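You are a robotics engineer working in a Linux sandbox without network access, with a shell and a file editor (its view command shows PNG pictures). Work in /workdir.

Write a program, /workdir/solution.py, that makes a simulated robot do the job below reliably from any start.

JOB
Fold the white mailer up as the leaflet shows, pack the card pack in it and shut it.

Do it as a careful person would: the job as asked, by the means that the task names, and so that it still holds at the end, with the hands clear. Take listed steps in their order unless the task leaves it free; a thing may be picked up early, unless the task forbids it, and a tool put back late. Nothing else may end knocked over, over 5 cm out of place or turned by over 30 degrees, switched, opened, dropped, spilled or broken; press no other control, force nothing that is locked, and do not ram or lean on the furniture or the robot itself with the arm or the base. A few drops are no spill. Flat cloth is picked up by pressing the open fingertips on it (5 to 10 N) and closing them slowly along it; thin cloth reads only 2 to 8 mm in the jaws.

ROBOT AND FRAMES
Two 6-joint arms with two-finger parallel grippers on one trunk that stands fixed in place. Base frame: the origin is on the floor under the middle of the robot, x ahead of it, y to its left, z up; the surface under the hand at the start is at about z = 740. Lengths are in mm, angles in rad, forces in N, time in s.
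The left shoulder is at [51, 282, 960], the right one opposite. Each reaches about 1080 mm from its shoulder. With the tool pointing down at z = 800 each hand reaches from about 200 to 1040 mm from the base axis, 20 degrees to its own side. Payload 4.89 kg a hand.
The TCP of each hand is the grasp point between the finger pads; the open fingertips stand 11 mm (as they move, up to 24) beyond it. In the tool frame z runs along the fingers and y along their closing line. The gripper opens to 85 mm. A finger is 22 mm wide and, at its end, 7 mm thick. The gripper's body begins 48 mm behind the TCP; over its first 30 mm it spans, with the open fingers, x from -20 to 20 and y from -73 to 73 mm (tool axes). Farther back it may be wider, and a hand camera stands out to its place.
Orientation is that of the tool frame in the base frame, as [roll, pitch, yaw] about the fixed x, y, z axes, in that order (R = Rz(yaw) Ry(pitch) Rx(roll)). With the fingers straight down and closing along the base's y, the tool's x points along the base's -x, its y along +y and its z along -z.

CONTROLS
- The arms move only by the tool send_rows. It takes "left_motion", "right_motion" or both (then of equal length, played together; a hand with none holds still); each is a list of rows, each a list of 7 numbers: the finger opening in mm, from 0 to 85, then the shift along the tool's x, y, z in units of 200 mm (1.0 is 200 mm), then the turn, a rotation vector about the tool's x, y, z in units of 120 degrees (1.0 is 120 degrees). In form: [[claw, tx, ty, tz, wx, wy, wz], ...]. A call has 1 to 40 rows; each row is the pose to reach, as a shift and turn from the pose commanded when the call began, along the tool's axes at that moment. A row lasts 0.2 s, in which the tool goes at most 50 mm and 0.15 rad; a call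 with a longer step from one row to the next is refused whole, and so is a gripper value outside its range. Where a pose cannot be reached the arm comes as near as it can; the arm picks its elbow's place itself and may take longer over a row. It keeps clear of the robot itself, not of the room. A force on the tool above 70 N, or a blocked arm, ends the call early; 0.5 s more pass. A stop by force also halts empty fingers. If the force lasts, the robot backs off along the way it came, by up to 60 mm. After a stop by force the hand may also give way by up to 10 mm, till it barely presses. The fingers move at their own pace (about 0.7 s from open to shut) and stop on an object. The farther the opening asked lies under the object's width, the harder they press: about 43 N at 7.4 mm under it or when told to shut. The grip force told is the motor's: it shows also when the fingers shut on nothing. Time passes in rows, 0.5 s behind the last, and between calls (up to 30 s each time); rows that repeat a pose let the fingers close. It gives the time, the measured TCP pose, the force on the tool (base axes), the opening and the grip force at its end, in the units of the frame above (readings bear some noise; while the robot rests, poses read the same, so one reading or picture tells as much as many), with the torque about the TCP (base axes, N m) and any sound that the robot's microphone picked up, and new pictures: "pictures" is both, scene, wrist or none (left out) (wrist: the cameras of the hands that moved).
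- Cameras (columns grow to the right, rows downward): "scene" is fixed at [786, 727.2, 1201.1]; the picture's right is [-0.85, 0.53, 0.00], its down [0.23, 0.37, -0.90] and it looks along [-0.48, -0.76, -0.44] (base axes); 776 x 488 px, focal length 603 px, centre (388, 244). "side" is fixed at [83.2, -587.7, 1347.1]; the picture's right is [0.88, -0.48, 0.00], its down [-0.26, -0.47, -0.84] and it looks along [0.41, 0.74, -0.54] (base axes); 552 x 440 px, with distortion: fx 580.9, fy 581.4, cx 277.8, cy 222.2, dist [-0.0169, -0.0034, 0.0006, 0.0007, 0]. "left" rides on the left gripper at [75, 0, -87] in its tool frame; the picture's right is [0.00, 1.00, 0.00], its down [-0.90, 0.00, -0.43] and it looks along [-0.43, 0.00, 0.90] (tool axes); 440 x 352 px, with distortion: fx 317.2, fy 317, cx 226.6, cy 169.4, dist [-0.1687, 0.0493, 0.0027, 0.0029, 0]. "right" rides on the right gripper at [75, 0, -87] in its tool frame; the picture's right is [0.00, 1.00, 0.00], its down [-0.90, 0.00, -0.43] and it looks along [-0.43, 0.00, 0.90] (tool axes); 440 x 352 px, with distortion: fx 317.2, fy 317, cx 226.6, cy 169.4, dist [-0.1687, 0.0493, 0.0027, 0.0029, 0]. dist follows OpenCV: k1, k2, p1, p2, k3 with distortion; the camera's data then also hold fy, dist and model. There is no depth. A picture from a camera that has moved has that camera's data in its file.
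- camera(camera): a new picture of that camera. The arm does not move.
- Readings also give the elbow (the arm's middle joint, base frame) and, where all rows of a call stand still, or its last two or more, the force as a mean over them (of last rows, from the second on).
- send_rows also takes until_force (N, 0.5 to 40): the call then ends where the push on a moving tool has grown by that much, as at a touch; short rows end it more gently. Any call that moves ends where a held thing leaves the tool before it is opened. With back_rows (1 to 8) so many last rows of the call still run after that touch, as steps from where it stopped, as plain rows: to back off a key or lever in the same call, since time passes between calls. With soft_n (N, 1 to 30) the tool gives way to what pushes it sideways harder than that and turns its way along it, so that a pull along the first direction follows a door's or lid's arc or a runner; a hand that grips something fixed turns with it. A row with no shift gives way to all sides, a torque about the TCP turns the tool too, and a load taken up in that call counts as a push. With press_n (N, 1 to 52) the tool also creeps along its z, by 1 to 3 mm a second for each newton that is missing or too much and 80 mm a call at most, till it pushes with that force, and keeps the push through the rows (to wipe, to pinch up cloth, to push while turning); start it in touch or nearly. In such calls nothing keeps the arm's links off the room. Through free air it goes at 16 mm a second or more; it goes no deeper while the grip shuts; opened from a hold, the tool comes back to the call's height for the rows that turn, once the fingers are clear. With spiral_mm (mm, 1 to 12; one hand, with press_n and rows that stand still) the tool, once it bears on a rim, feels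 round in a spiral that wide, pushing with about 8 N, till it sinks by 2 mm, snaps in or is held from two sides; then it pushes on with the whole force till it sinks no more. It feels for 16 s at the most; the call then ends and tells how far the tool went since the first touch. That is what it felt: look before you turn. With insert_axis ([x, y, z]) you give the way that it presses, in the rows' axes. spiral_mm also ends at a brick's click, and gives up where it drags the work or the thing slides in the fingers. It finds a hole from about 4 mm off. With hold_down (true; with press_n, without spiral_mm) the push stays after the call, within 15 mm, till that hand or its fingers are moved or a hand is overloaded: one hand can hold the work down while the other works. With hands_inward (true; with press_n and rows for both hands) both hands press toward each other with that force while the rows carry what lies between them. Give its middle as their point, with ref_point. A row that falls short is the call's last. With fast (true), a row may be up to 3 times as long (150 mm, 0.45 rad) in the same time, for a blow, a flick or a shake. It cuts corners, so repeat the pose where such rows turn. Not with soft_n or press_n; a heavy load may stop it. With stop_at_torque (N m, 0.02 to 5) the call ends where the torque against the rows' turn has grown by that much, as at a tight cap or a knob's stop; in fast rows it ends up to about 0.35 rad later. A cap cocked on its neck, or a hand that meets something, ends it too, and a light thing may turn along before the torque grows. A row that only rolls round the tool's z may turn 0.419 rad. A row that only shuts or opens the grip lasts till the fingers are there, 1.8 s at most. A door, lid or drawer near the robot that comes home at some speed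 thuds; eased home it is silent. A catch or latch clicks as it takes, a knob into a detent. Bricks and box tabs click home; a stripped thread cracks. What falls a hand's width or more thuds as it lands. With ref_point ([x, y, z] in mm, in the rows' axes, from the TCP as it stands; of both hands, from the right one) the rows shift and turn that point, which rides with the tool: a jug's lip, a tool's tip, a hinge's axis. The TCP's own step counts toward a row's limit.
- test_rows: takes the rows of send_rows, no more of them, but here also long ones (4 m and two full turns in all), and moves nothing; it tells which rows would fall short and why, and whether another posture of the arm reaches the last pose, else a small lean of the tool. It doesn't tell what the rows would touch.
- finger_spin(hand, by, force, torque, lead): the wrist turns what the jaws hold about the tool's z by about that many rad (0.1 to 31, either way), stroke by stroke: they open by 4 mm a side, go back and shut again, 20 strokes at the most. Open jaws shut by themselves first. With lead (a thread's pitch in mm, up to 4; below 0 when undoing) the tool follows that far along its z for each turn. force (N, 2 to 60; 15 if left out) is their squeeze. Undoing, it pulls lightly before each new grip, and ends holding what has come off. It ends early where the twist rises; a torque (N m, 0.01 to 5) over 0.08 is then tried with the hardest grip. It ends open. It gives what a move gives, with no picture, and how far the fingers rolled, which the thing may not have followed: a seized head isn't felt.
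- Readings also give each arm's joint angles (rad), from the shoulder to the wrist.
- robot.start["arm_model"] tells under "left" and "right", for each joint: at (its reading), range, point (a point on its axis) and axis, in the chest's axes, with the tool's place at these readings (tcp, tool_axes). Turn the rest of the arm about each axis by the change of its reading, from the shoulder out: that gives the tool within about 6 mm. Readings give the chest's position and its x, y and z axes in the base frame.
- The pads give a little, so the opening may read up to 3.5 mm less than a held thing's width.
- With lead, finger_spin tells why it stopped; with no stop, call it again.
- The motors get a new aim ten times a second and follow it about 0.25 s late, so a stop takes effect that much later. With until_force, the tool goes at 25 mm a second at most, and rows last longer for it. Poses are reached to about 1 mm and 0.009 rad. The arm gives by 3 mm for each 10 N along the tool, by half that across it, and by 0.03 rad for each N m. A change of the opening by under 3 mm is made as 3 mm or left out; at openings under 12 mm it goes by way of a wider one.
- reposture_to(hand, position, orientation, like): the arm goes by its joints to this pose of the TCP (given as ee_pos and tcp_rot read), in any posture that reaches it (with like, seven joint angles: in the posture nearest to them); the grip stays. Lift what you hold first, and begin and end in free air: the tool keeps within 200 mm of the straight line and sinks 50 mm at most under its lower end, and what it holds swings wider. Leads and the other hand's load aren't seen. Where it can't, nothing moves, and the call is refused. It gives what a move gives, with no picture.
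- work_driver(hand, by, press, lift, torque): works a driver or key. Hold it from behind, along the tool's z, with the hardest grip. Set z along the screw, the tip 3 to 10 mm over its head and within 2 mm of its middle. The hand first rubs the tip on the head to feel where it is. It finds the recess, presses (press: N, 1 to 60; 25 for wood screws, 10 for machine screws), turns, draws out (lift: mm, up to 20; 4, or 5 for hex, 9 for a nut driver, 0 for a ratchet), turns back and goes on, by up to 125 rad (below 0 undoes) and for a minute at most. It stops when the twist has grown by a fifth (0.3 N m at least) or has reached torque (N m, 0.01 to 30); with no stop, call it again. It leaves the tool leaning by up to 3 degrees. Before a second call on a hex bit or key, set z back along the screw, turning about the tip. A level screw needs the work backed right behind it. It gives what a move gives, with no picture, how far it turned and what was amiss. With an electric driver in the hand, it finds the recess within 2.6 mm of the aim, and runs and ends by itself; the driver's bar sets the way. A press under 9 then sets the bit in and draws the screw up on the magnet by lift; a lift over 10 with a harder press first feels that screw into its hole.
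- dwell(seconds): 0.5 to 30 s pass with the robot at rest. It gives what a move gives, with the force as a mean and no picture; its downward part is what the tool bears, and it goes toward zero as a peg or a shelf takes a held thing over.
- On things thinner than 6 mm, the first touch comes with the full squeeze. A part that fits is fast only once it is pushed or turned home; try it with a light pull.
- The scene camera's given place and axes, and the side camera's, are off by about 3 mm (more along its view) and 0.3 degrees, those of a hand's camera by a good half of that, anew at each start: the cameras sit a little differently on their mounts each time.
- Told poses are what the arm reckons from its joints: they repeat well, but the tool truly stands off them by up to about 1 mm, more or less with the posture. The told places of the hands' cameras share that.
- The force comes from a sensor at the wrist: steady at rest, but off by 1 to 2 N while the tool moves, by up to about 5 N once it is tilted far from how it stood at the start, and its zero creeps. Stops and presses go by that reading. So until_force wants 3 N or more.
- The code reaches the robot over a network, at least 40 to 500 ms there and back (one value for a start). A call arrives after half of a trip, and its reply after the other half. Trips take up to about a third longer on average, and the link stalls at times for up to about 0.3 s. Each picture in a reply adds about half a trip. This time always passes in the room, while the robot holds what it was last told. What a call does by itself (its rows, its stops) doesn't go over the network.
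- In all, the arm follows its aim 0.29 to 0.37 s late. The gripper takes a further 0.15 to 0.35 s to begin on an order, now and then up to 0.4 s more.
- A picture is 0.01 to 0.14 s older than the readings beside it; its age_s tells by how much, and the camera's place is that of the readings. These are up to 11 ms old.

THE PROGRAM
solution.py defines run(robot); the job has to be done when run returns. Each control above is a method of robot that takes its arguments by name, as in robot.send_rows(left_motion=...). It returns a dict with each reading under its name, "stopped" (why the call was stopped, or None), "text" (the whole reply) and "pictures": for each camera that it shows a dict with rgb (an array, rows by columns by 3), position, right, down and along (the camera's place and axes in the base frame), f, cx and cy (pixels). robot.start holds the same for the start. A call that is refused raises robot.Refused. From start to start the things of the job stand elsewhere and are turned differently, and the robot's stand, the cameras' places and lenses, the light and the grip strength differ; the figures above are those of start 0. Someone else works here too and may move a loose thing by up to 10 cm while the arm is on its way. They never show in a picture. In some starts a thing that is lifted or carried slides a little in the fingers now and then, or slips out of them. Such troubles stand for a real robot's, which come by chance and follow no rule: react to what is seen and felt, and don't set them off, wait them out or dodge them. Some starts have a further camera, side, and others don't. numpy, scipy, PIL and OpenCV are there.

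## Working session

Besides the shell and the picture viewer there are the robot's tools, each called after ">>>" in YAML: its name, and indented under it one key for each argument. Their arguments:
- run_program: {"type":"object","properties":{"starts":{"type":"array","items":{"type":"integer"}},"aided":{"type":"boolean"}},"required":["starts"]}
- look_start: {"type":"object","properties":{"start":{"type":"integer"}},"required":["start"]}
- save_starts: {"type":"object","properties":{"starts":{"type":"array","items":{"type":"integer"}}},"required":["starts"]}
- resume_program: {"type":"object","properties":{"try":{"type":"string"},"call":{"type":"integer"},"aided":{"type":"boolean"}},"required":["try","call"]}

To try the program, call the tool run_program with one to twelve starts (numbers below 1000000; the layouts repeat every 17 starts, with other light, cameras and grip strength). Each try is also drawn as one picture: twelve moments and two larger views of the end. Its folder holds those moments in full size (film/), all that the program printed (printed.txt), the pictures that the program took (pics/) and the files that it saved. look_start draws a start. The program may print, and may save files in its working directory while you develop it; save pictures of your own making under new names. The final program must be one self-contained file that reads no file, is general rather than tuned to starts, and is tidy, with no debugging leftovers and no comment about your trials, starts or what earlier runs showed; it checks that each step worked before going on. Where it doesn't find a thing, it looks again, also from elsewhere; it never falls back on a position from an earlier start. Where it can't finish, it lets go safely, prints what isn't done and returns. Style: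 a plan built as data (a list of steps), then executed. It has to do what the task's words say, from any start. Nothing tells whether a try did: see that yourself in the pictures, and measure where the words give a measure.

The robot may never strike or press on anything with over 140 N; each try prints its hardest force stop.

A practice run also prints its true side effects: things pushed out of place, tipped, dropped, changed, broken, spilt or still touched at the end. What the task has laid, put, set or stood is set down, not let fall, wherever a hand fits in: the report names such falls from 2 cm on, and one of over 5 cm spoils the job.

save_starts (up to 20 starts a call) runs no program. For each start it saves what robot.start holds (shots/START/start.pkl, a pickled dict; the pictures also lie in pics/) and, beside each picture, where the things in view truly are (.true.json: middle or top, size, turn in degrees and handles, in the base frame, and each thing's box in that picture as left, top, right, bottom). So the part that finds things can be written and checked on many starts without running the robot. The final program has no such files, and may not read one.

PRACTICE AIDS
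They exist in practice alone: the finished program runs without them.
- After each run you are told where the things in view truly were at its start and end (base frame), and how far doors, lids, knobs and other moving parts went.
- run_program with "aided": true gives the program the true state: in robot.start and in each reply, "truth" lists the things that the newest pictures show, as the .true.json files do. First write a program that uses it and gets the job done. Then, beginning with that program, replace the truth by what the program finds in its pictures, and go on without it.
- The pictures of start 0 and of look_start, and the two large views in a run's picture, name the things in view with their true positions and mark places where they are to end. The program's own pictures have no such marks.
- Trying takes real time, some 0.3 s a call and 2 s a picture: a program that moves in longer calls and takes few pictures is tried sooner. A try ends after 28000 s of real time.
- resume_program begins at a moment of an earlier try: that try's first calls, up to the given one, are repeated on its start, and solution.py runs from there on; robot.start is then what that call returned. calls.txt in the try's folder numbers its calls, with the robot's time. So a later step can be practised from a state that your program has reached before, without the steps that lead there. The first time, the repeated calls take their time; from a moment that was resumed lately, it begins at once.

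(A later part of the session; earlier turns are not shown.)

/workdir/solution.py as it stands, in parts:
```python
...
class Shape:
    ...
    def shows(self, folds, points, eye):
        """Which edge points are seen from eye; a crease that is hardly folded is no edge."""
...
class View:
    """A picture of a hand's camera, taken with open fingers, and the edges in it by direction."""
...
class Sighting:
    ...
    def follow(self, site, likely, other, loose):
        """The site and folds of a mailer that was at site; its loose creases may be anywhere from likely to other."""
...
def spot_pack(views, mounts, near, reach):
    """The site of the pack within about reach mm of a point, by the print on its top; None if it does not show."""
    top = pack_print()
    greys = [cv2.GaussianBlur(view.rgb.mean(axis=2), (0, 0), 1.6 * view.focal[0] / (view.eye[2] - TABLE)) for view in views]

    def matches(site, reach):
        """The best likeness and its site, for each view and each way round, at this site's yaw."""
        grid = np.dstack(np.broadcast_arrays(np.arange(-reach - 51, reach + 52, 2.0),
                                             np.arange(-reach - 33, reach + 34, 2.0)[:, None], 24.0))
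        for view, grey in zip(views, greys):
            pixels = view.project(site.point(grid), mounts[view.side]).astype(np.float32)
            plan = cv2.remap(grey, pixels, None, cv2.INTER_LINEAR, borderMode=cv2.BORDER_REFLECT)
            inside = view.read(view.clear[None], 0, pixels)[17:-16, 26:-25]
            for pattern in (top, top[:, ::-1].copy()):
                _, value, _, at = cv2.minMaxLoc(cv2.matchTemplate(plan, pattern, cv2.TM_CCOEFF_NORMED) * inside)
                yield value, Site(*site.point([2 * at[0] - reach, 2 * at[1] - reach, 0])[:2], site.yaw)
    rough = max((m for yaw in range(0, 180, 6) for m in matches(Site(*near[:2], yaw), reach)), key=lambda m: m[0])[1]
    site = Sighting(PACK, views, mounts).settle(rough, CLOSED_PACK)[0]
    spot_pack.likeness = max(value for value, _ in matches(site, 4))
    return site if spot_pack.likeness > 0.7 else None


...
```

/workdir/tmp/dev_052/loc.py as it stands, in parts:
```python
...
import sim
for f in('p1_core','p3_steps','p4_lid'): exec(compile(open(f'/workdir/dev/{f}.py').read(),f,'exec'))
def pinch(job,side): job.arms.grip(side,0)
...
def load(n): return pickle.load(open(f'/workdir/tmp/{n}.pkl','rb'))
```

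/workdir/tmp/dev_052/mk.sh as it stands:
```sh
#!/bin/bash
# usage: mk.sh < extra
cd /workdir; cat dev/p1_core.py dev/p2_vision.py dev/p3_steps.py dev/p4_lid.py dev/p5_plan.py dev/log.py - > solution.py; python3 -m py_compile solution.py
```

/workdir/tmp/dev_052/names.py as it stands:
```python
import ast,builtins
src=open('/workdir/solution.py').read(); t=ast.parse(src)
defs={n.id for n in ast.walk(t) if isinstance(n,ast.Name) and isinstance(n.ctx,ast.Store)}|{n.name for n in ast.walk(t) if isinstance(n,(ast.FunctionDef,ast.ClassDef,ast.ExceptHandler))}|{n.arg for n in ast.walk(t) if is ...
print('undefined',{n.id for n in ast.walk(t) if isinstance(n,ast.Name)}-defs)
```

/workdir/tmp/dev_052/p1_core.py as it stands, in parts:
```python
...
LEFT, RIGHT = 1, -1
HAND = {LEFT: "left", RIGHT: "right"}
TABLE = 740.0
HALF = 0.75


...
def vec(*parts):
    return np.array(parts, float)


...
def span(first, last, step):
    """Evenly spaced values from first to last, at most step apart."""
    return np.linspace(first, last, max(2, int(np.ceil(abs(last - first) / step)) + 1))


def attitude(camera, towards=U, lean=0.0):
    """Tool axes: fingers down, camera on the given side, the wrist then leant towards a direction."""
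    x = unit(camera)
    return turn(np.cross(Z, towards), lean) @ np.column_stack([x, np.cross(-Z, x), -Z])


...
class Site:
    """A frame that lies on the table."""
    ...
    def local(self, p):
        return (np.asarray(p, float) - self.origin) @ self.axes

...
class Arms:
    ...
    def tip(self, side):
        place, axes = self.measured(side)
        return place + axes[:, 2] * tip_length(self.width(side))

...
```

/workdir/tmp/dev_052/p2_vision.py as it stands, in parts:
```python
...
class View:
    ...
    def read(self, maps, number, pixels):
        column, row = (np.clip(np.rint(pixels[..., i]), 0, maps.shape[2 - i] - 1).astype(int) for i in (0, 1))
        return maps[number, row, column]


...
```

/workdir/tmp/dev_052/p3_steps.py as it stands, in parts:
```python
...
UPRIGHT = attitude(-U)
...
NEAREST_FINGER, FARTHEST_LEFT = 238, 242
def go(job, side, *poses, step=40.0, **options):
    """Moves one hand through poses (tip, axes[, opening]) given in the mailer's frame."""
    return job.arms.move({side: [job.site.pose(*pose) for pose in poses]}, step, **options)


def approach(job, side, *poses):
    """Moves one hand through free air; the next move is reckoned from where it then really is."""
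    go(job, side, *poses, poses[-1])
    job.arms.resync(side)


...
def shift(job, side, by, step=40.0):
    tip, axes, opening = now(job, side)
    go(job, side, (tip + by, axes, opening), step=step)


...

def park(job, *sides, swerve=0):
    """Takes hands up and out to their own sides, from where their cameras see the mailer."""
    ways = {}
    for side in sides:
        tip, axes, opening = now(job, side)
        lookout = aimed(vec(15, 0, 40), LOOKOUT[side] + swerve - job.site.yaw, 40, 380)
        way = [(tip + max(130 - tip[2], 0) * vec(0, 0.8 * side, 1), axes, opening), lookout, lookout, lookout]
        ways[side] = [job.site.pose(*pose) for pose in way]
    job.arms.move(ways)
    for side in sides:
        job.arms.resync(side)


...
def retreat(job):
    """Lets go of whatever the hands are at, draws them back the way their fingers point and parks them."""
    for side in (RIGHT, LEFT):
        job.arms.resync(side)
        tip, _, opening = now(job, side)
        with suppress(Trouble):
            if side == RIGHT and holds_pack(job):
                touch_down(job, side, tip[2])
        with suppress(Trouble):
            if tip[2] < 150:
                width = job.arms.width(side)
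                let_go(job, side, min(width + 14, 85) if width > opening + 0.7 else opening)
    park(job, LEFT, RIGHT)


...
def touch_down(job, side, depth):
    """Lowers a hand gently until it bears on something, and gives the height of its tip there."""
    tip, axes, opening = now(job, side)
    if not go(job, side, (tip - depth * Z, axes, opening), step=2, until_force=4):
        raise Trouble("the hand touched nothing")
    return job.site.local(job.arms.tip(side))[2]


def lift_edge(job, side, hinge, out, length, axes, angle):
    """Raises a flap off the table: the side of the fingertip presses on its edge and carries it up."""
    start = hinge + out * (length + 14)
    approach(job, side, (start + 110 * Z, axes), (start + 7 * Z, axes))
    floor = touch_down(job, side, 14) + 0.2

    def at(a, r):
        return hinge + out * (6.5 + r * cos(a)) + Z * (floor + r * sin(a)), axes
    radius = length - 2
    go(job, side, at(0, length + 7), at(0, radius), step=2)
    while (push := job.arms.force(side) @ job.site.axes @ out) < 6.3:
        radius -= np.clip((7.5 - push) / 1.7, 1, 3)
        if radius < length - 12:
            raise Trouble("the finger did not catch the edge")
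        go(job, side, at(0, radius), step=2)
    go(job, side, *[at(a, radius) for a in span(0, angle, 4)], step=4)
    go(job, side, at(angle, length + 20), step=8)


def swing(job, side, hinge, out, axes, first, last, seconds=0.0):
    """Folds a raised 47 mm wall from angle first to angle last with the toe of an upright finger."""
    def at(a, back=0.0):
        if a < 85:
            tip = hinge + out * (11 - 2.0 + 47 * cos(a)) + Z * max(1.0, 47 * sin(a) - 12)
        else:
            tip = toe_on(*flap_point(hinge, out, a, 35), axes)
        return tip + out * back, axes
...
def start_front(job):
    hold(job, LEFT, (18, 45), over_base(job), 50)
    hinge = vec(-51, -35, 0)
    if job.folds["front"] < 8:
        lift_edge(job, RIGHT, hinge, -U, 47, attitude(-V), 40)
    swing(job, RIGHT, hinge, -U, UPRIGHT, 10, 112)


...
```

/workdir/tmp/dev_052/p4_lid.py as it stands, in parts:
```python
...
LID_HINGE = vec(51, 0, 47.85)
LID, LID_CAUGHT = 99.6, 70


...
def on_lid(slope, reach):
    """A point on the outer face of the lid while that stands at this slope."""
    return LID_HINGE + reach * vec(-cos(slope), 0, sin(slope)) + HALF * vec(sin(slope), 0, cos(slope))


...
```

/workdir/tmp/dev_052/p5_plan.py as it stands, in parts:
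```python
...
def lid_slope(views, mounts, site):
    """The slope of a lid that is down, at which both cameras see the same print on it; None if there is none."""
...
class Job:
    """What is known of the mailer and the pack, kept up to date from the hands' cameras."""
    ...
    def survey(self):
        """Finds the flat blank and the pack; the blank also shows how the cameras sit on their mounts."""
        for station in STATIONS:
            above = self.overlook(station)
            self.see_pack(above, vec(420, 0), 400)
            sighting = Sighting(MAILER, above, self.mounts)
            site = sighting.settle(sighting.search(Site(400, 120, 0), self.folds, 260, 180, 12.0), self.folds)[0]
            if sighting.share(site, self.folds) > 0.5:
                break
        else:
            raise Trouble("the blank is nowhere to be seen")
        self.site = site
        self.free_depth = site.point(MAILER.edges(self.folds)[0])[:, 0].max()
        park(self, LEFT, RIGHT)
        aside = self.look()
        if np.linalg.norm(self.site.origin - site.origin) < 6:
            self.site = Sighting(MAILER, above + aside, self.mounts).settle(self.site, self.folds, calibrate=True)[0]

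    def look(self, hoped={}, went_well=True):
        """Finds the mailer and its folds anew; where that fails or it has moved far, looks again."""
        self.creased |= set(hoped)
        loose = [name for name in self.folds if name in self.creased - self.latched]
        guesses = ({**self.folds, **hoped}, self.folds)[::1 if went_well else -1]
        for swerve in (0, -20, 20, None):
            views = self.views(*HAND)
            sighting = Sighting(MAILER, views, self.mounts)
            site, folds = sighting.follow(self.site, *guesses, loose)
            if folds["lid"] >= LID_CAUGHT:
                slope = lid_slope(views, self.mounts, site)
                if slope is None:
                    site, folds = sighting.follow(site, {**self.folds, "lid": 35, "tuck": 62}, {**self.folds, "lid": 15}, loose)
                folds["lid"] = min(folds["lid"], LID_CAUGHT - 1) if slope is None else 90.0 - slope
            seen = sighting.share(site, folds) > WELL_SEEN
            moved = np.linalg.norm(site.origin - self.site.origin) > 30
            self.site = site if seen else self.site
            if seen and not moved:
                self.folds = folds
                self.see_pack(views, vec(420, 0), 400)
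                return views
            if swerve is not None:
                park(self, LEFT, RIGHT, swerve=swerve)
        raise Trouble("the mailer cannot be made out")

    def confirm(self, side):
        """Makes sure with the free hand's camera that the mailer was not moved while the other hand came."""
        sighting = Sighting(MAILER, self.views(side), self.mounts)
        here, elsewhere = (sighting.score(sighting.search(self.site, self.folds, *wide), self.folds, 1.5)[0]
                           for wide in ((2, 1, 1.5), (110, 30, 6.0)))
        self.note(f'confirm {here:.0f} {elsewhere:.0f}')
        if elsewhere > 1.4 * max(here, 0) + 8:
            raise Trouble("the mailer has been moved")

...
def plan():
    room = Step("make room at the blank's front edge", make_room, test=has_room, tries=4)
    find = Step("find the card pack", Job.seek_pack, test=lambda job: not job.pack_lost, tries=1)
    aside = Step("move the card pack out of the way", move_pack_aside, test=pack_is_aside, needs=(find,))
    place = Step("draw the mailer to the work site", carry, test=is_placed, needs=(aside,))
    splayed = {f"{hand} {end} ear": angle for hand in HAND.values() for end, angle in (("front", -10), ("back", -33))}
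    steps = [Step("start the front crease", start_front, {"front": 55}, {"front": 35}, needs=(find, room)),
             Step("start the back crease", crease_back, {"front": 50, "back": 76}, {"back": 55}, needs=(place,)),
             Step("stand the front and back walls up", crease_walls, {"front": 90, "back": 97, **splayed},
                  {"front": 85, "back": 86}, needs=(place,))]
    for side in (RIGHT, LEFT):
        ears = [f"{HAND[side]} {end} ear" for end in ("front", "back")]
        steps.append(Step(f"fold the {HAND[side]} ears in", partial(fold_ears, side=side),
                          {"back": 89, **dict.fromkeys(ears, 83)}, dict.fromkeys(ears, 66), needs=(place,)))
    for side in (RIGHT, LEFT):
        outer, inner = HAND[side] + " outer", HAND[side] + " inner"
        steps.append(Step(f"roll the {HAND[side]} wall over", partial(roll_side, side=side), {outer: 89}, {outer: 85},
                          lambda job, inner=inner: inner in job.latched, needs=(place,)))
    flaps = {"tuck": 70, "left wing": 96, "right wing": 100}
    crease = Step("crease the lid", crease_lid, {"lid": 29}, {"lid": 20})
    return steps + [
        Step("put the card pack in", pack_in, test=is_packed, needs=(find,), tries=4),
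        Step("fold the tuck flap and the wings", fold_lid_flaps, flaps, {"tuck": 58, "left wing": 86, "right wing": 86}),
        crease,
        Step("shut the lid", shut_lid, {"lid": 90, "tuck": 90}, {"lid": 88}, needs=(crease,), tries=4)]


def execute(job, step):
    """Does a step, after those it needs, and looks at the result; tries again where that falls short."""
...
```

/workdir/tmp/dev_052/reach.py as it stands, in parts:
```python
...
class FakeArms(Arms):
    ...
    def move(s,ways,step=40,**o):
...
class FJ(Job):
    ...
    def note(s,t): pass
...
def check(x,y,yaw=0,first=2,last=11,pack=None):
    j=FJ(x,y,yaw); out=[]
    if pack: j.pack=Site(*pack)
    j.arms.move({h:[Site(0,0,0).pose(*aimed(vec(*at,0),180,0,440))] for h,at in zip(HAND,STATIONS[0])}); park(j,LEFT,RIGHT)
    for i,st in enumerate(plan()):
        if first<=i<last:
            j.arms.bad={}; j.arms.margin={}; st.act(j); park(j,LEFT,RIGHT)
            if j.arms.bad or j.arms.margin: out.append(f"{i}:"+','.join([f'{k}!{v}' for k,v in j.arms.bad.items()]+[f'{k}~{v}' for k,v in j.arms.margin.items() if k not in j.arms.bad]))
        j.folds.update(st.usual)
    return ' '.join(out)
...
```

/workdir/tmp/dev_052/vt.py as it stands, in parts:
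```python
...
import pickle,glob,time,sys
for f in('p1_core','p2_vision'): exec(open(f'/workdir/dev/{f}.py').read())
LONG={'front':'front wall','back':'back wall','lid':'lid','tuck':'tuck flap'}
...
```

```bash
cd /workdir; cat runs/054_start26/log.txt runs/054_start26/printed.txt
```

```text
above tip [-112.8  -34.1    7.1] F [0.3 0.9 0.3] wall 0.0 [1.5 1.4]
touch tip [-1.128e+02 -3.380e+01 -1.000e-01] F [-0.1  1.  -0.1] wall None None
r45.0 tip [-102.4  -35.1    0.2] F [0.1 0.2 0.3] wall 0.0 [1.5 1.4]
r42.0 tip [-1.014e+02 -3.530e+01  1.000e-01] F [-4.2  0.9  0.5] wall 0.0 [1.5 1.4]
r40.1 tip [-1.004e+02 -3.540e+01 -1.000e-01] F [-7.7 -0.7  2.6] wall 0.0 [2.4 1. ]
a8 tip [-99.6 -35.8   4.7] F [-6.  -1.5 -0.4] wall 6.1 [2.4 1. ]
a16 tip [-98.7 -35.7  10. ] F [-6.  -1.2 -0.9] wall 12.5 [2.4 1. ]
a24 tip [-97.  -35.9  14.9] F [-6.1 -1.3 -0.6] wall 18.2 [2.4 1. ]
a32 tip [-94.4 -35.6  20.1] F [-7.  -1.4  0.5] wall 25.4 [3.8 1.5]
a40 tip [-91.  -35.6  25.9] F [-6.  -0.7  1.3] wall 33.5 [3.8 1.5]
a46 tip [-88.  -35.6  29.3] F [-7.3 -1.5  2.4] wall 38.9 [3.8 1.5]
a52 tip [-84.9 -35.6  32.6] F [-7.9 -0.1  3.8] wall 44.3 [3.8 1.5]
a58 tip [-81.3 -35.7  35.6] F [-8.4 -1.7  5.8] wall 50.0 [3.8 1.5]
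a64 tip [-77.2 -35.6  38.2] F [-8.5 -1.5  8.2] wall 56.0 [3.8 1.5]
a70 tip [-73.4 -35.4  40.6] F [-7.6 -0.3  9.8] wall 61.3 [3.8 1.5]
a76 tip [-68.5 -35.4  42.7] F [-7.5 -1.4 11.8] wall 68.1 [3.8 1.5]
a82 tip [-64.3 -35.3  43.8] F [-5.8 -0.8 12.7] wall 73.5 [3.8 1.5]
free tip [-67.  -35.3  65.8] F [0.4 0.4 0.1] wall 35.7 [3.8 1.5]
```

```bash
cd /workdir; python3 - <<'E'
import re
def sub(f,a,b,n=1):
    s=open(f).read(); assert s.count(a)==n,(f,a,s.count(a)); open(f,'w').write(s.replace(a,b))
f='dev/p3_steps.py'
sub(f,"floor = touch_down(job, side, 14) + 0.2","floor = touch_down(job, side, 14) - 0.2 - 0.2 * job.attempt")
sub(f,"        go(job, side, at(0, radius), step=2)\n    go(job, side, *[at(a, radius) for a in span(0, angle, 4)], step=4)\n",
"        go(job, side, at(0, radius), step=2)\n    job.note(f'caught r{radius:.1f} floor{floor:.1f} z{job.site.local(job.arms.tip(side))[2]:.1f}')\n    go(job, side, *[at(a, radius + np.interp(a, [40, 70], [0, 1.5])) for a in span(0, angle, 4)], step=4); job.note('lifted')\n")
sub(f,"@ out) < 6.3:\n        radius -= np.clip((7.5 - push)","@ out) < 6.8:\n        radius -= np.clip((8 - push)")
sub(f,"""    if job.folds["front"] < 8:
        lift_edge(job, RIGHT, hinge, -U, 47, attitude(-V), 40)
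    swing(job, RIGHT, hinge, -U, UPRIGHT, 10, 112)""","""    if job.folds["front"] < 12:
        lift_edge(job, RIGHT, hinge, -U, 47, attitude(-V), 70)
    swing(job, RIGHT, hinge, -U, UPRIGHT, 10, 112)""")
sub(f,'''def park(job, *sides, swerve=0):
    """Takes hands up and out to their own sides, from where their cameras see the mailer."""
    ways = {}
    for side in sides:''','''def park(job, swerve=0):
    """Takes the hands up and out to their own sides, from where their cameras see the mailer."""
    ways = {}
    for side in HAND:''')
sub(f,'''    job.arms.move(ways)
    for side in sides:''','''    job.arms.move(ways)
    for side in HAND:''')
sub(f,"park(job, LEFT, RIGHT)","park(job)")
f='dev/p5_plan.py'
sub(f,"park(self, LEFT, RIGHT)","park(self)"); sub(f,"park(self, LEFT, RIGHT, swerve=swerve)","park(self, swerve)"); sub(f,"park(job, LEFT, RIGHT)","park(job)")
sub(f,'''{"front": 35}, needs=(find, room)),''','''{"front": 35}, needs=(find, room), tries=6),''')
sub('dev/reach.py',"park(j,LEFT,RIGHT)","park(j)",2)
E
dev/mk.sh <<'E'
def run(robot):
    global FARTHEST_LEFT
    job, steps = Job(robot), plan()
    job.survey()
    if job.site.origin[1]>240: FARTHEST_LEFT=200
    ws=job.work_site; off=[0]
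    def moved():
        s=ws(); return Site(s.origin[0],s.origin[1]+off[0],0)
    job.work_site=moved
    try:
        for i,st in enumerate(steps):
            if FARTHEST_LEFT>200 or i>2: off[0]={4:20,5:0,6:20}.get(i,off[0])
            if i==10:
                print('miss the tuck'); axes=attitude(-V)
                approach(job,RIGHT,(vec(-10,0,200),axes),(on_lid(61,92)+14*Z,axes))
                go(job,RIGHT,*[(on_lid(s,92)+vec(5,0,1),axes) for s in span(61,8,3)],step=3,until_force=15); job.note('missed')
                shift(job,RIGHT,vec(30,0,90),8); park(job); job.look(st.usual); job.note('== after miss')
            execute(job,st)
        print('ok')
    except Trouble as t: print('STOP',t); retreat(job)
E
python3 dev/names.py
```

```text
undefined set()
```

>>> run_program:
  starts: [27,19,20]
  aided: true

```text
start 27: the program ran to its end; ended at 890 s after 329 calls; force stops 0; side effects: none; picture: runs/055_start27/film.png
truly, at the start (base frame, mm): white mailer middle [396.0, 278.0, 741.0], turned -69.0 degrees; card pack middle [420.0, -61.0, 752.0], turned 54.0 degrees; white mailer inside top [400.0, 280.0, 742.0], turned -69.0 degrees; mailer leaflet middle [758.0, 154.0, 873.0], turned -104.0 degrees; white mailer right inner wall middle [454.0, 129.0, 741.0], turned to 0.0 degrees (shut 90.0, open 0.0); white mailer left lid wing middle [502.0, 421.0, 741.0], turned to 0.0 degrees (shut 90.0, open 0.0); white mailer left back ear middle [426.0, 403.0, 741.0], turned to 0.0 degrees (shut 90.0, open 0.0); white mailer right wall top middle [445.0, 152.0, 741.0], turned to -0.0 degrees (shut 90.0, open 0.0); white mailer right back ear middle [502.0, 207.0, 741.0], turned to 0.0 degrees (shut 90.0, open 0.0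); white mailer left inner wall middle [338.0, 428.0, 741.0], turned to 0.0 degrees (shut 90.0, open 0.0); white mailer right outer wall middle [435.0, 176.0, 741.0], turned to -0.0 degrees (shut 90.0, open 0.0); white mailer left wall top middle [347.0, 405.0, 741.0], turned to -0.0 degrees (shut 90.0, open 0.0); white mailer left outer wall middle [356.0, 381.0, 741.0], turned to -0.0 degrees (shut 90.0, open 0.0); white mailer right lid wing middle [570.0, 244.0, 741.0], turned to 0.0 degrees (shut 90.0, open 0.0); white mailer lid middle [534.0, 332.0, 741.0], turned to -0.0 degrees (shut 90.0, open 0.0); white mailer back wall middle [465.0, 305.0, 741.0], turned to -0.0 degrees (shut 90.0, open 0.0)
truly, at the end (base frame, mm): white mailer middle [429.0, 138.0, 741.0], turned -91.0 degrees; card pack middle [426.0, 130.0, 754.0], turned 88.0 degrees; white mailer inside top [433.0, 138.0, 742.0], turned -91.0 degrees; white mailer left wall top middle [431.0, 222.0, 788.0], turned to 89.2 degrees (shut 90.0, open 0.0); white mailer right wall top middle [428.0, 55.0, 788.0], turned to 89.2 degrees (shut 90.0, open 0.0); white mailer left lid wing middle [429.0, 212.0, 770.0], turned to 101.8 degrees (shut 90.0, open 0.0); white mailer left outer wall middle [431.0, 224.0, 765.0], turned to 89.4 degrees (shut 90.0, open 0.0); white mailer left inner wall middle [431.0, 219.0, 765.0], turned to 89.9 degrees (shut 90.0, open 0.0); white mailer right front ear middle [398.0, 55.0, 763.0], turned to 89.4 degrees (shut 90.0, open 0.0); white mailer left front ear middle [402.0, 223.0, 763.0], turned to 89.4 degrees (shut 90.0, open 0.0); white mailer right lid wing middle [426.0, 65.0, 770.0], turned to 103.3 degrees (shut 90.0, open 0.0); white mailer left back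 ear middle [460.0, 221.0, 762.0], turned to 89.4 degrees (shut 90.0, open 0.0); white mailer right outer wall middle [428.0, 52.0, 765.0], turned to 89.4 degrees (shut 90.0, open 0.0); white mailer right inner wall middle [428.0, 58.0, 765.0], turned to 89.9 degrees (shut 90.0, open 0.0); white mailer lid middle [430.0, 138.0, 787.0], turned to 90.0 degrees (shut 90.0, open 0.0); white mailer tuck flap middle [380.0, 139.0, 766.0], turned to 89.5 degrees (shut 90.0, open 0.0)
truly, parts that move: white mailer right inner wall turns from 90 (shut) to 0 (open) degrees: 0 at the start, 0 to 106 on the way, 89.9 at the end; white mailer left lid wing turns from 90 (shut) to 0 (open) degrees: 0 at the start, -0.4 to 171.3 on the way, 101.8 at the end; white mailer left back ear turns from 90 (shut) to 0 (open) degrees: 0 at the start, -67.1 to 160.7 on the way, 89.4 at the end; white mailer right wall top turns from 90 (shut) to 0 (open) degrees: -0 at the start, -0 to 90.7 on the way, 89.2 at the end; white mailer right back ear turns from 90 (shut) to 0 (open) degrees: 0 at the start, -67.1 to 160 on the way, 89.4 at the end; white mailer left inner wall turns from 90 (shut) to 0 (open) degrees: 0 at the start, 0 to 100.5 on the way, 89.9 at the end; white mailer right outer wall turns from 90 (shut) to 0 (open) degrees: -0 at the start, -3.2 to 90.5 on the way, 89.4 at the end; white mailer left wall top turns from 90 (shut) to 0 (open) degrees: -0 at the start, -1 to 89.8 on the way, 89.2 at the end
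miss the tuck
ok

start 19: the program ran to its end; ended at 771 s after 283 calls; force stops 0; side effects: none; picture: runs/055_start19/film.png
truly, at the start (base frame, mm): white mailer middle [419.0, 207.0, 741.0], turned -82.0 degrees; card pack middle [487.0, -126.0, 752.0], turned -170.0 degrees; white mailer inside top [423.0, 207.0, 742.0], turned -82.0 degrees; white mailer right lid wing middle [581.0, 135.0, 741.0], turned to 0.0 degrees (shut 90.0, open 0.0); white mailer left inner wall middle [396.0, 366.0, 741.0], turned to 0.0 degrees (shut 90.0, open 0.0); white mailer right inner wall middle [443.0, 48.0, 741.0], turned to 0.0 degrees (shut 90.0, open 0.0); white mailer left wall top middle [400.0, 341.0, 741.0], turned to -0.0 degrees (shut 90.0, open 0.0); white mailer right back ear middle [507.0, 113.0, 741.0], turned to 0.0 degrees (shut 90.0, open 0.0); white mailer left back ear middle [476.0, 322.0, 741.0], turned to 0.0 degrees (shut 90.0, open 0.0); white mailer left outer wall middle [403.0, 315.0, 741.0], turned to -0.0 degrees (shut 90.0, open 0.0); white mailer right wall top middle [439.0, 73.0, 741.0], turned to -0.0 degrees (shut 90.0, open 0.0); white mailer left lid wing middle [554.0, 322.0, 741.0], turned to 0.0 degrees (shut 90.0, open 0.0); white mailer right outer wall middle [435.0, 99.0, 741.0], turned to -0.0 degrees (shut 90.0, open 0.0); white mailer left front ear middle [332.0, 300.0, 741.0], turned to -0.0 degrees (shut 90.0, open 0.0); white mailer back wall middle [493.0, 218.0, 741.0], turned to -0.0 degrees (shut 90.0, open 0.0); white mailer lid middle [566.0, 228.0, 741.0], turned to -0.0 degrees (shut 90.0, open 0.0)
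truly, at the end (base frame, mm): white mailer middle [426.0, 170.0, 741.0], turned -91.0 degrees; card pack middle [424.0, 164.0, 754.0], turned -91.0 degrees; white mailer inside top [430.0, 170.0, 742.0], turned -91.0 degrees; white mailer left wall top middle [428.0, 254.0, 788.0], turned to 87.7 degrees (shut 90.0, open 0.0); white mailer right wall top middle [424.0, 86.0, 788.0], turned to 88.7 degrees (shut 90.0, open 0.0); white mailer left lid wing middle [427.0, 244.0, 770.0], turned to 102.4 degrees (shut 90.0, open 0.0); white mailer right front ear middle [395.0, 87.0, 763.0], turned to 89.4 degrees (shut 90.0, open 0.0); white mailer left outer wall middle [428.0, 256.0, 765.0], turned to 89.4 degrees (shut 90.0, open 0.0); white mailer left inner wall middle [428.0, 251.0, 765.0], turned to 91.4 degrees (shut 90.0, open 0.0); white mailer right lid wing middle [423.0, 97.0, 770.0], turned to 103.3 degrees (shut 90.0, open 0.0); white mailer left front ear middle [399.0, 254.0, 763.0], turned to 89.4 degrees (shut 90.0, open 0.0); white mailer right inner wall middle [424.0, 89.0, 765.0], turned to 90.4 degrees (shut 90.0, open 0.0); white mailer right outer wall middle [424.0, 84.0, 765.0], turned to 89.4 degrees (shut 90.0, open 0.0); white mailer left back ear middle [457.0, 253.0, 762.0], turned to 89.4 degrees (shut 90.0, open 0.0); white mailer lid middle [427.0, 170.0, 787.0], turned to 90.2 degrees (shut 90.0, open 0.0); white mailer tuck flap middle [377.0, 171.0, 765.0], turned to 89.3 degrees (shut 90.0, open 0.0)
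truly, parts that move: white mailer right lid wing turns from 90 (shut) to 0 (open) degrees: 0 at the start, 0 to 172 on the way, 103.3 at the end; white mailer left inner wall turns from 90 (shut) to 0 (open) degrees: 0 at the start, 0 to 105 on the way, 91.4 at the end; white mailer right inner wall turns from 90 (shut) to 0 (open) degrees: 0 at the start, 0 to 106.8 on the way, 90.4 at the end; white mailer left wall top turns from 90 (shut) to 0 (open) degrees: -0 at the start, -1 to 88.5 on the way, 87.7 at the end; white mailer right back ear turns from 90 (shut) to 0 (open) degrees: 0 at the start, -62.1 to 158.8 on the way, 89.4 at the end; white mailer left back ear turns from 90 (shut) to 0 (open) degrees: 0 at the start, -62.1 to 159.2 on the way, 89.4 at the end; white mailer left outer wall turns from 90 (shut) to 0 (open) degrees: -0 at the start, -3.8 to 90.5 on the way, 89.4 at the end; white mailer right wall top turns from 90 (shut) to 0 (open) degrees: -0 at the start, -0 to 103.6 on the way, 88.7 at the end
miss the tuck
ok

start 20: the program ran to its end; ended at 840 s after 312 calls; force stops 0; side effects: none; picture: runs/055_start20/film.png
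truly, at the start (base frame, mm): white mailer middle [320.0, 139.0, 741.0], turned -95.0 degrees; card pack middle [418.0, -101.0, 752.0], turned -20.0 degrees; white mailer inside top [324.0, 139.0, 742.0], turned -95.0 degrees; white mailer left lid wing middle [478.0, 220.0, 741.0], turned to 0.0 degrees (shut 90.0, open 0.0); white mailer right lid wing middle [460.0, 31.0, 741.0], turned to 0.0 degrees (shut 90.0, open 0.0); white mailer left back ear middle [402.0, 237.0, 741.0], turned to 0.0 degrees (shut 90.0, open 0.0); white mailer left inner wall middle [335.0, 299.0, 741.0], turned to 0.0 degrees (shut 90.0, open 0.0); mailer leaflet middle [717.0, 219.0, 873.0], turned -81.0 degrees; white mailer tuck flap middle [537.0, 119.0, 741.0], turned to -0.0 degrees (shut 90.0, open 0.0); white mailer left wall top middle [332.0, 274.0, 741.0], turned to -0.0 degrees (shut 90.0, open 0.0); white mailer left outer wall middle [330.0, 248.0, 741.0], turned to -0.0 degrees (shut 90.0, open 0.0); white mailer right back ear middle [383.0, 28.0, 741.0], turned to 0.0 degrees (shut 90.0, open 0.0); white mailer lid middle [467.0, 126.0, 741.0], turned to -0.0 degrees (shut 90.0, open 0.0); white mailer back wall middle [394.0, 132.0, 741.0], turned to -0.0 degrees (shut 90.0, open 0.0); white mailer left front ear middle [257.0, 251.0, 741.0], turned to -0.0 degrees (shut 90.0, open 0.0); white mailer right inner wall middle [305.0, -21.0, 741.0], turned to 0.0 degrees (shut 90.0, open 0.0)
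truly, at the end (base frame, mm): white mailer middle [426.0, 203.0, 741.0], turned -94.0 degrees; card pack middle [425.0, 193.0, 754.0], turned 86.0 degrees; white mailer inside top [430.0, 203.0, 742.0], turned -94.0 degrees; white mailer left wall top middle [431.0, 286.0, 788.0], turned to 88.7 degrees (shut 90.0, open 0.0); white mailer right wall top middle [420.0, 119.0, 788.0], turned to 87.3 degrees (shut 90.0, open 0.0); white mailer left lid wing middle [429.0, 277.0, 771.0], turned to 102.3 degrees (shut 90.0, open 0.0); white mailer left outer wall middle [431.0, 289.0, 765.0], turned to 89.4 degrees (shut 90.0, open 0.0); white mailer left inner wall middle [431.0, 284.0, 765.0], turned to 90.4 degrees (shut 90.0, open 0.0); white mailer left front ear middle [402.0, 288.0, 763.0], turned to 89.4 degrees (shut 90.0, open 0.0); white mailer right front ear middle [391.0, 121.0, 763.0], turned to 89.4 degrees (shut 90.0, open 0.0); white mailer right lid wing middle [419.0, 129.0, 771.0], turned to 103.3 degrees (shut 90.0, open 0.0); white mailer right outer wall middle [420.0, 117.0, 765.0], turned to 89.4 degrees (shut 90.0, open 0.0); white mailer right inner wall middle [421.0, 122.0, 765.0], turned to 91.8 degrees (shut 90.0, open 0.0); white mailer left back ear middle [460.0, 284.0, 762.0], turned to 89.4 degrees (shut 90.0, open 0.0); white mailer lid middle [426.0, 203.0, 787.0], turned to 89.7 degrees (shut 90.0, open 0.0); white mailer right back ear middle [449.0, 118.0, 762.0], turned to 89.4 degrees (shut 90.0, open 0.0)
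truly, parts that move: white mailer left lid wing turns from 90 (shut) to 0 (open) degrees: 0 at the start, -0.7 to 172 on the way, 102.3 at the end; white mailer right lid wing turns from 90 (shut) to 0 (open) degrees: 0 at the start, 0 to 172 on the way, 103.3 at the end; white mailer left back ear turns from 90 (shut) to 0 (open) degrees: 0 at the start, -60 to 155.4 on the way, 89.4 at the end; white mailer left inner wall turns from 90 (shut) to 0 (open) degrees: 0 at the start, 0 to 105.7 on the way, 90.4 at the end; white mailer tuck flap turns from 90 (shut) to 0 (open) degrees: -0 at the start, -0.1 to 134.2 on the way, 89.8 at the end; white mailer left wall top turns from 90 (shut) to 0 (open) degrees: -0 at the start, -1 to 89.7 on the way, 88.7 at the end; white mailer left outer wall turns from 90 (shut) to 0 (open) degrees: -0 at the start, -2.7 to 90.5 on the way, 89.4 at the end; white mailer right back ear turns from 90 (shut) to 0 (open) degrees: 0 at the start, -60 to 157 on the way, 89.4 at the end
miss the tuck
ok
```

```bash
cd /workdir; for s in 27 19 20; do echo "--- $s"; grep -h "caught\|lifted\|trouble\|== move\|== find\|== draw\|== start the front\|miss\|== shut\|== crease" runs/055_start$s/log.txt | sed 's/ stopped in.*//; s/ perr[^]]*]//; s/ lW=.*fmax/ fmax/' | cut -c1-135; done
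```

```text
--- 27
[3 c16 t38] caught r41.5 floor-0.7 z-0.4 F[-2 -2 34][-7 -6 2] w[52.0, 0.0]
[3 c17 t43] lifted F[ 0 -1 34][-4 -3 5] w[52.0, 0.0]
[4 c25 t64] == start the front crease @[398. 281.] 21.7 sh0.86 pk0.83 err[ 0.9 -0.3] -0 F=54 Lid=0 fmax36
[6 c38 t90] == move the card pack out of the way @[398. 280.] 21.7 sh0.87 pk0.78 err[ 1. -0.6] -0 F=54 Lid=0 fmax1
[7 c49 t116] == draw the mailer to the work site @[399. 121.] 0.3 sh0.97 pk0.81 err[ 0.4 -0.3] 0 F=55 Lid=0 fmax8
[12 c100 t275] == draw the mailer to the work site @[429. 121.] -0.1 sh0.87 pk0.82 err[ 1. -0.1] -0 F=47 B=76 Lid=-2 lfe/-4 fmax5
[17 c147 t435] == draw the mailer to the work site @[426. 140.] -0.0 sh0.87 pk0.82 err[ 0.2 -0.3] -0 F=88 B=90 Lid=-1 lfe=-10 lbe=-34 r
[20 c177 t511] == draw the mailer to the work site @[425. 120.] -0.2 sh0.86 pk0.82 err[ 0.4 -1. ] -0 F=89 B=90 Lid=-1 lfe=83 lbe=83 rfe
[23 c218 t606] == draw the mailer to the work site @[425. 139.] -0.1 sh0.85 pk0.82 err[-0.5 -0.7] -0 F=90 B=90 Lid=-1 lfe=84 lbe=84 rO=
[31 c305 t820] == crease the lid @[433. 138.] -1.1 sh0.86 pk0.67 err[-0.6 -0.5] -0 Lid=30 T=67 fmax3
[31 c308 t837] missed F[0 0 1][0 1 2] w[85.2, 0.0]
[32 c312 t843] == after miss @[432. 138.] -1.0 sh0.83 pk0.57 err[-0.2 -0.9] -0 Lid=45 T=65/68 fmax2
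[33 c329 t889] == shut the lid @[429. 137.] -1.5 sh0.89 pk0.54 err[ 0.3 -0.6] -0 Lid=92 T=83/90 fmax4
--- 19
[3 c14 t35] caught r42.0 floor-0.3 z0.0 F[-2 -5 36][-8 -2 4] w[51.9, 0.0]
[3 c15 t40] lifted F[-1 -4 35][-5 -1 4] w[52.4, 0.0]
[4 c23 t61] == start the front crease @[421. 210.] 8.6 sh0.93 pk0.85 err[-0.3 0.4] -0 F=54 Lid=-0 fmax37
[5 c34 t87] == draw the mailer to the work site @[424. 154.] -0.0 sh0.98 pk0.87 err[0.2 1. ] -0 F=55 Lid=0 fmax8
[12 c101 t314] == draw the mailer to the work site @[425. 171.] 0.0 sh0.85 pk0.80 err[0.1 0. ] 0 F=88 B=91 Lid=-1 lfe=-9 lbe=-30/-32 rf
[15 c131 t390] == draw the mailer to the work site @[426. 151.] -0.2 sh0.84 pk0.76 err[-0.1 0.5] -0 F=89 B=90 Lid=-1 lfe=82 lbe=83 rfe=
[18 c172 t486] == draw the mailer to the work site @[425. 171.] -0.5 sh0.84 pk0.81 err[-1. 1.2] -1 F=90 B=89 Lid=-1 lfe=82 lbe=82 rO=90
[26 c259 t701] == crease the lid @[431. 171.] -1.3 sh0.86 pk0.63 err[-1. 0.8] -0 Lid=30 T=69 fmax3
[26 c262 t718] missed F[0 0 0][-1 1 2] w[85.1, 0.0]
[27 c266 t724] == after miss @[428. 171.] -1.3 sh0.82 pk0.56 err[-0.9 0.8] -0 Lid=45 T=67 fmax2
[28 c283 t770] == shut the lid @[426. 170.] -1.7 sh0.89 pk0.55 err[-0.5 0. ] -1 Lid=92 T=84/89 fmax3
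--- 20
[7 c34 t85] caught r44.0 floor-0.4 z-0.3 F[-3 -4 34][-8 0 2] w[51.7, 0.0]
[7 c35 t90] lifted F[-2 -3 34][-3 1 2] w[51.7, 0.0]
[8 c43 t111] == start the front crease @[358. 142.] -7.1 sh0.98 pk0.87 err[ 1.3 -1. ] -0 F=56 Lid=0 fmax36
[9 c54 t136] == draw the mailer to the work site @[358. 182.] -0.3 sh0.97 pk0.86 err[ 1.9 -1.4] -0 F=56 Lid=0 fmax7
[12 c85 t227] == draw the mailer to the work site @[431. 183.] -0.1 sh0.91 pk0.85 err[ 1.5 -1.3] -0 F=48 B=78 Lid=-2 fmax7
[17 c132 t387] == draw the mailer to the work site @[428. 205.] -0.3 sh0.88 pk0.84 err[ 1.7 -1.2] -0 F=88 B=89 Lid=-1 lfe=-9 lbe=-29 rf
[20 c162 t463] == draw the mailer to the work site @[428. 184.] -0.3 sh0.89 pk0.84 err[ 1.6 -1. ] -0 F=88 B=88 Lid=-1 lfe=84 lbe=80 rfe
[23 c202 t556] == draw the mailer to the work site @[427. 203.] -0.7 sh0.86 pk0.84 err[ 1. -1.2] -1 F=90 B=89 Lid=-1 lfe=84 lbe=80 rO=9
[31 c288 t769] == crease the lid @[430. 202.] -3.4 sh0.85 pk0.68 err[ 0.7 -1.1] -0 Lid=30 T=68 fmax2
[31 c291 t786] missed F[-1 0 0][1 0 2] w[85.3, 0.0]
[32 c295 t792] == after miss @[428. 202.] -3.5 sh0.84 pk0.59 err[ 0.3 -1.1] -0 Lid=45 T=67/69 fmax2
[33 c312 t839] == shut the lid @[426. 202.] -3.9 sh0.89 pk0.59 err[ 0.4 -1.2] 0 Lid=91 T=86 fmax5
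```

```bash
cd /workdir; cp -r dev tmp/dev_055; cat > dev/final.py <<'E'
import re,ast
s=''.join(open(f'/workdir/dev/{f}.py').read() for f in('p1_core','p2_vision','p3_steps','p4_lid','p5_plan'))
s=re.sub(r'\n *(job|self)\.note\(.*\)(?=\n)','',s)
s=re.sub(r'; job\.note\(.*\)(?=\n)','',s)
s=s.replace('''    spot_pack.likeness = max(value for value, _ in matches(site, 4))
    return site if spot_pack.likeness > 0.7 else None''','''    return site if max(value for value, _ in matches(site, 4)) > 0.7 else None''')
assert '.note(' not in s and 'spot_pack.' not in s
open('/workdir/solution.py','w').write(s)
t=ast.parse(s); used={n.id for n in ast.walk(t) if isinstance(n,ast.Name) and isinstance(n.ctx,ast.Load)}|{n.attr for n in ast.walk(t) if isinstance(n,ast.Attribute) and isinstance(n.ctx,ast.Load)}
defs={n.name for n in ast.walk(t) if isinstance(n,(ast.FunctionDef,ast.ClassDef))}|{n.id for n in ast.walk(t) if isinstance(n,ast.Name) and isinstance(n.ctx,ast.Store)}|{n.attr for n in ast.walk(t) if isinstance(n,ast.Attribute) and isinstance(n.ctx,ast.Store)}|{a.asname or a.name for n in ast.walk(t) if isinstance(n,(ast.Import,ast.ImportFrom)) for a in n.names}
print('unused',defs-used,'lines',s.count('\n'),'longest',max(map(len,s.split('\n'))))
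E
python3 - <<'E'
def sub(f,a,b,n=1):
    s=open(f).read(); assert s.count(a)==n,(f,a,s.count(a)); open(f,'w').write(s.replace(a,b))
sub('/workdir/dev/p1_core.py','HALF = 0.75\n','HALF = 0.75  # half the thickness of the board\n')
sub('/workdir/dev/p4_lid.py','LID, LID_CAUGHT = 99.6, 70\n','LID = 99.6\nLID_CAUGHT = 70  # a lid stays down this far only with its tuck flap inside the tray\n')
f='/workdir/dev/p5_plan.py'
sub(f,'''            if folds["lid"] >= LID_CAUGHT:
                slope = lid_slope(views, self.mounts, site)
                if slope is None:
                    site, folds = sighting.follow(site, {**self.folds, "lid": 35, "tuck": 62}, {**self.folds, "lid": 15}, loose)
                folds["lid"] = min(folds["lid"], LID_CAUGHT - 1) if slope is None else 90.0 - slope
''','''            if folds["lid"] >= LID_CAUGHT:
                site, folds = self.check_lid(sighting, site, folds, loose)
''')
sub(f,'''    def confirm(self, side):''','''    def check_lid(self, sighting, site, folds, loose):
        """A shut lid has the same outline as the open tray, so it counts as down only where its print shows."""
        slope = lid_slope(sighting.views, self.mounts, site)
        if slope is not None:
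            return site, {**folds, "lid": 90.0 - slope}
        site, folds = sighting.follow(site, {**self.folds, "lid": 35, "tuck": 62}, {**self.folds, "lid": 15}, loose)
        return site, {**folds, "lid": min(folds["lid"], LID_CAUGHT - 1)}

    def confirm(self, side):''')
E
python3 dev/final.py; python3 dev/names.py; sed -n '/^STATIONS/,$p' solution.py | sed -n '48,100p'; grep -n "open(\|pickle\|imwrite\|truth\|print(" solution.py
cat > tmp/t3.py <<'E'
import pickle,sys
sys.path.insert(0,'/workdir'); import solution as S, numpy as np
for r,n in (('048_start12',30),('048_start12',33),('048_start12',36),('052_start31',25),('055_start27',32)):
    d=pickle.load(open(f'/workdir/runs/{r}/d{n}_view.pkl','rb')); st=d['state']
    j=S.Job.__new__(S.Job); j.site=S.Site(*st['site']); j.folds={**st['folds'],'lid':28.,'tuck':69.,'front':90.,'back':90.}; j.mounts=st['mounts']; j.creased=st['creased']; j.latched=st['latched']|{'front','back'}
    j.views=lambda *s:[S.View(d['pics'][S.HAND[h]],h) for h in s]; S.park=lambda *a:None
    j.look({'lid':90,'tuck':90}); print(r,n,j.site.origin[:2].round(),round(j.folds['lid']),round(j.folds['tuck']))
E
python3 tmp/t3.py
```

```text
unused {'_', '__init__'} lines 1213 longest 131
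undefined set()

    def survey(self):
        """Finds the flat blank and the pack; the blank also shows how the cameras sit on their mounts."""
        for station in STATIONS:
            above = self.overlook(station)
            self.see_pack(above, vec(420, 0), 400)
            sighting = Sighting(MAILER, above, self.mounts)
            site = sighting.settle(sighting.search(Site(400, 120, 0), self.folds, 260, 180, 12.0), self.folds)[0]
            if sighting.share(site, self.folds) > 0.5:
                break
        else:
            raise Trouble("the blank is nowhere to be seen")
        self.site = site
        self.free_depth = site.point(MAILER.edges(self.folds)[0])[:, 0].max()
        park(self)
        aside = self.look()
        if np.linalg.norm(self.site.origin - site.origin) < 6:
            self.site = Sighting(MAILER, above + aside, self.mounts).settle(self.site, self.folds, calibrate=True)[0]

    def look(self, hoped={}, went_well=True):
        """Finds the mailer and its folds anew; where that fails or it has moved far, looks again."""
        self.creased |= set(hoped)
        loose = [name for name in self.folds if name in self.creased - self.latched]
        guesses = ({**self.folds, **hoped}, self.folds)[::1 if went_well else -1]
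        for swerve in (0, -20, 20, None):
            views = self.views(*HAND)
            sighting = Sighting(MAILER, views, self.mounts)
            site, folds = sighting.follow(self.site, *guesses, loose)
            if folds["lid"] >= LID_CAUGHT:
                site, folds = self.check_lid(sighting, site, folds, loose)
            seen = sighting.share(site, folds) > WELL_SEEN
            moved = np.linalg.norm(site.origin - self.site.origin) > 30
            self.site = site if seen else self.site
            if seen and not moved:
                self.folds = folds
                self.see_pack(views, vec(420, 0), 400)
                return views
            if swerve is not None:
                park(self, swerve)
        raise Trouble("the mailer cannot be made out")

    def check_lid(self, sighting, site, folds, loose):
        """A shut lid has the same outline as the open tray, so it counts as down only where its print shows."""
        slope = lid_slope(sighting.views, self.mounts, site)
        if slope is not None:
            return site, {**folds, "lid": 90.0 - slope}
        site, folds = sighting.follow(site, {**self.folds, "lid": 35, "tuck": 62}, {**self.folds, "lid": 15}, loose)
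        return site, {**folds, "lid": min(folds["lid"], LID_CAUGHT - 1)}

    def confirm(self, side):
        """Makes sure with the free hand's camera that the mailer was not moved while the other hand came."""
        sighting = Sighting(MAILER, self.views(side), self.mounts)
        here, elsewhere = (sighting.score(sighting.search(self.site, self.folds, *wide), self.folds, 1.5)[0]
455:def pack_print():
466:    top = pack_print()
1195:            print(f"A try to {step.what} was broken off: {trouble}.")
1208:        print("The mailer is folded, packed and shut.")
1210:        print(f"Stopped: {trouble}.  Not done: " + "; ".join(step.what for step in steps) + ".")
048_start12 30 [371. 123.] -3 54
048_start12 33 [368.  42.] 3 69
048_start12 36 [353. -40.] 6 70
052_start31 25 [418. 168.] 92 83
055_start27 32 [432. 138.] 45 65
```

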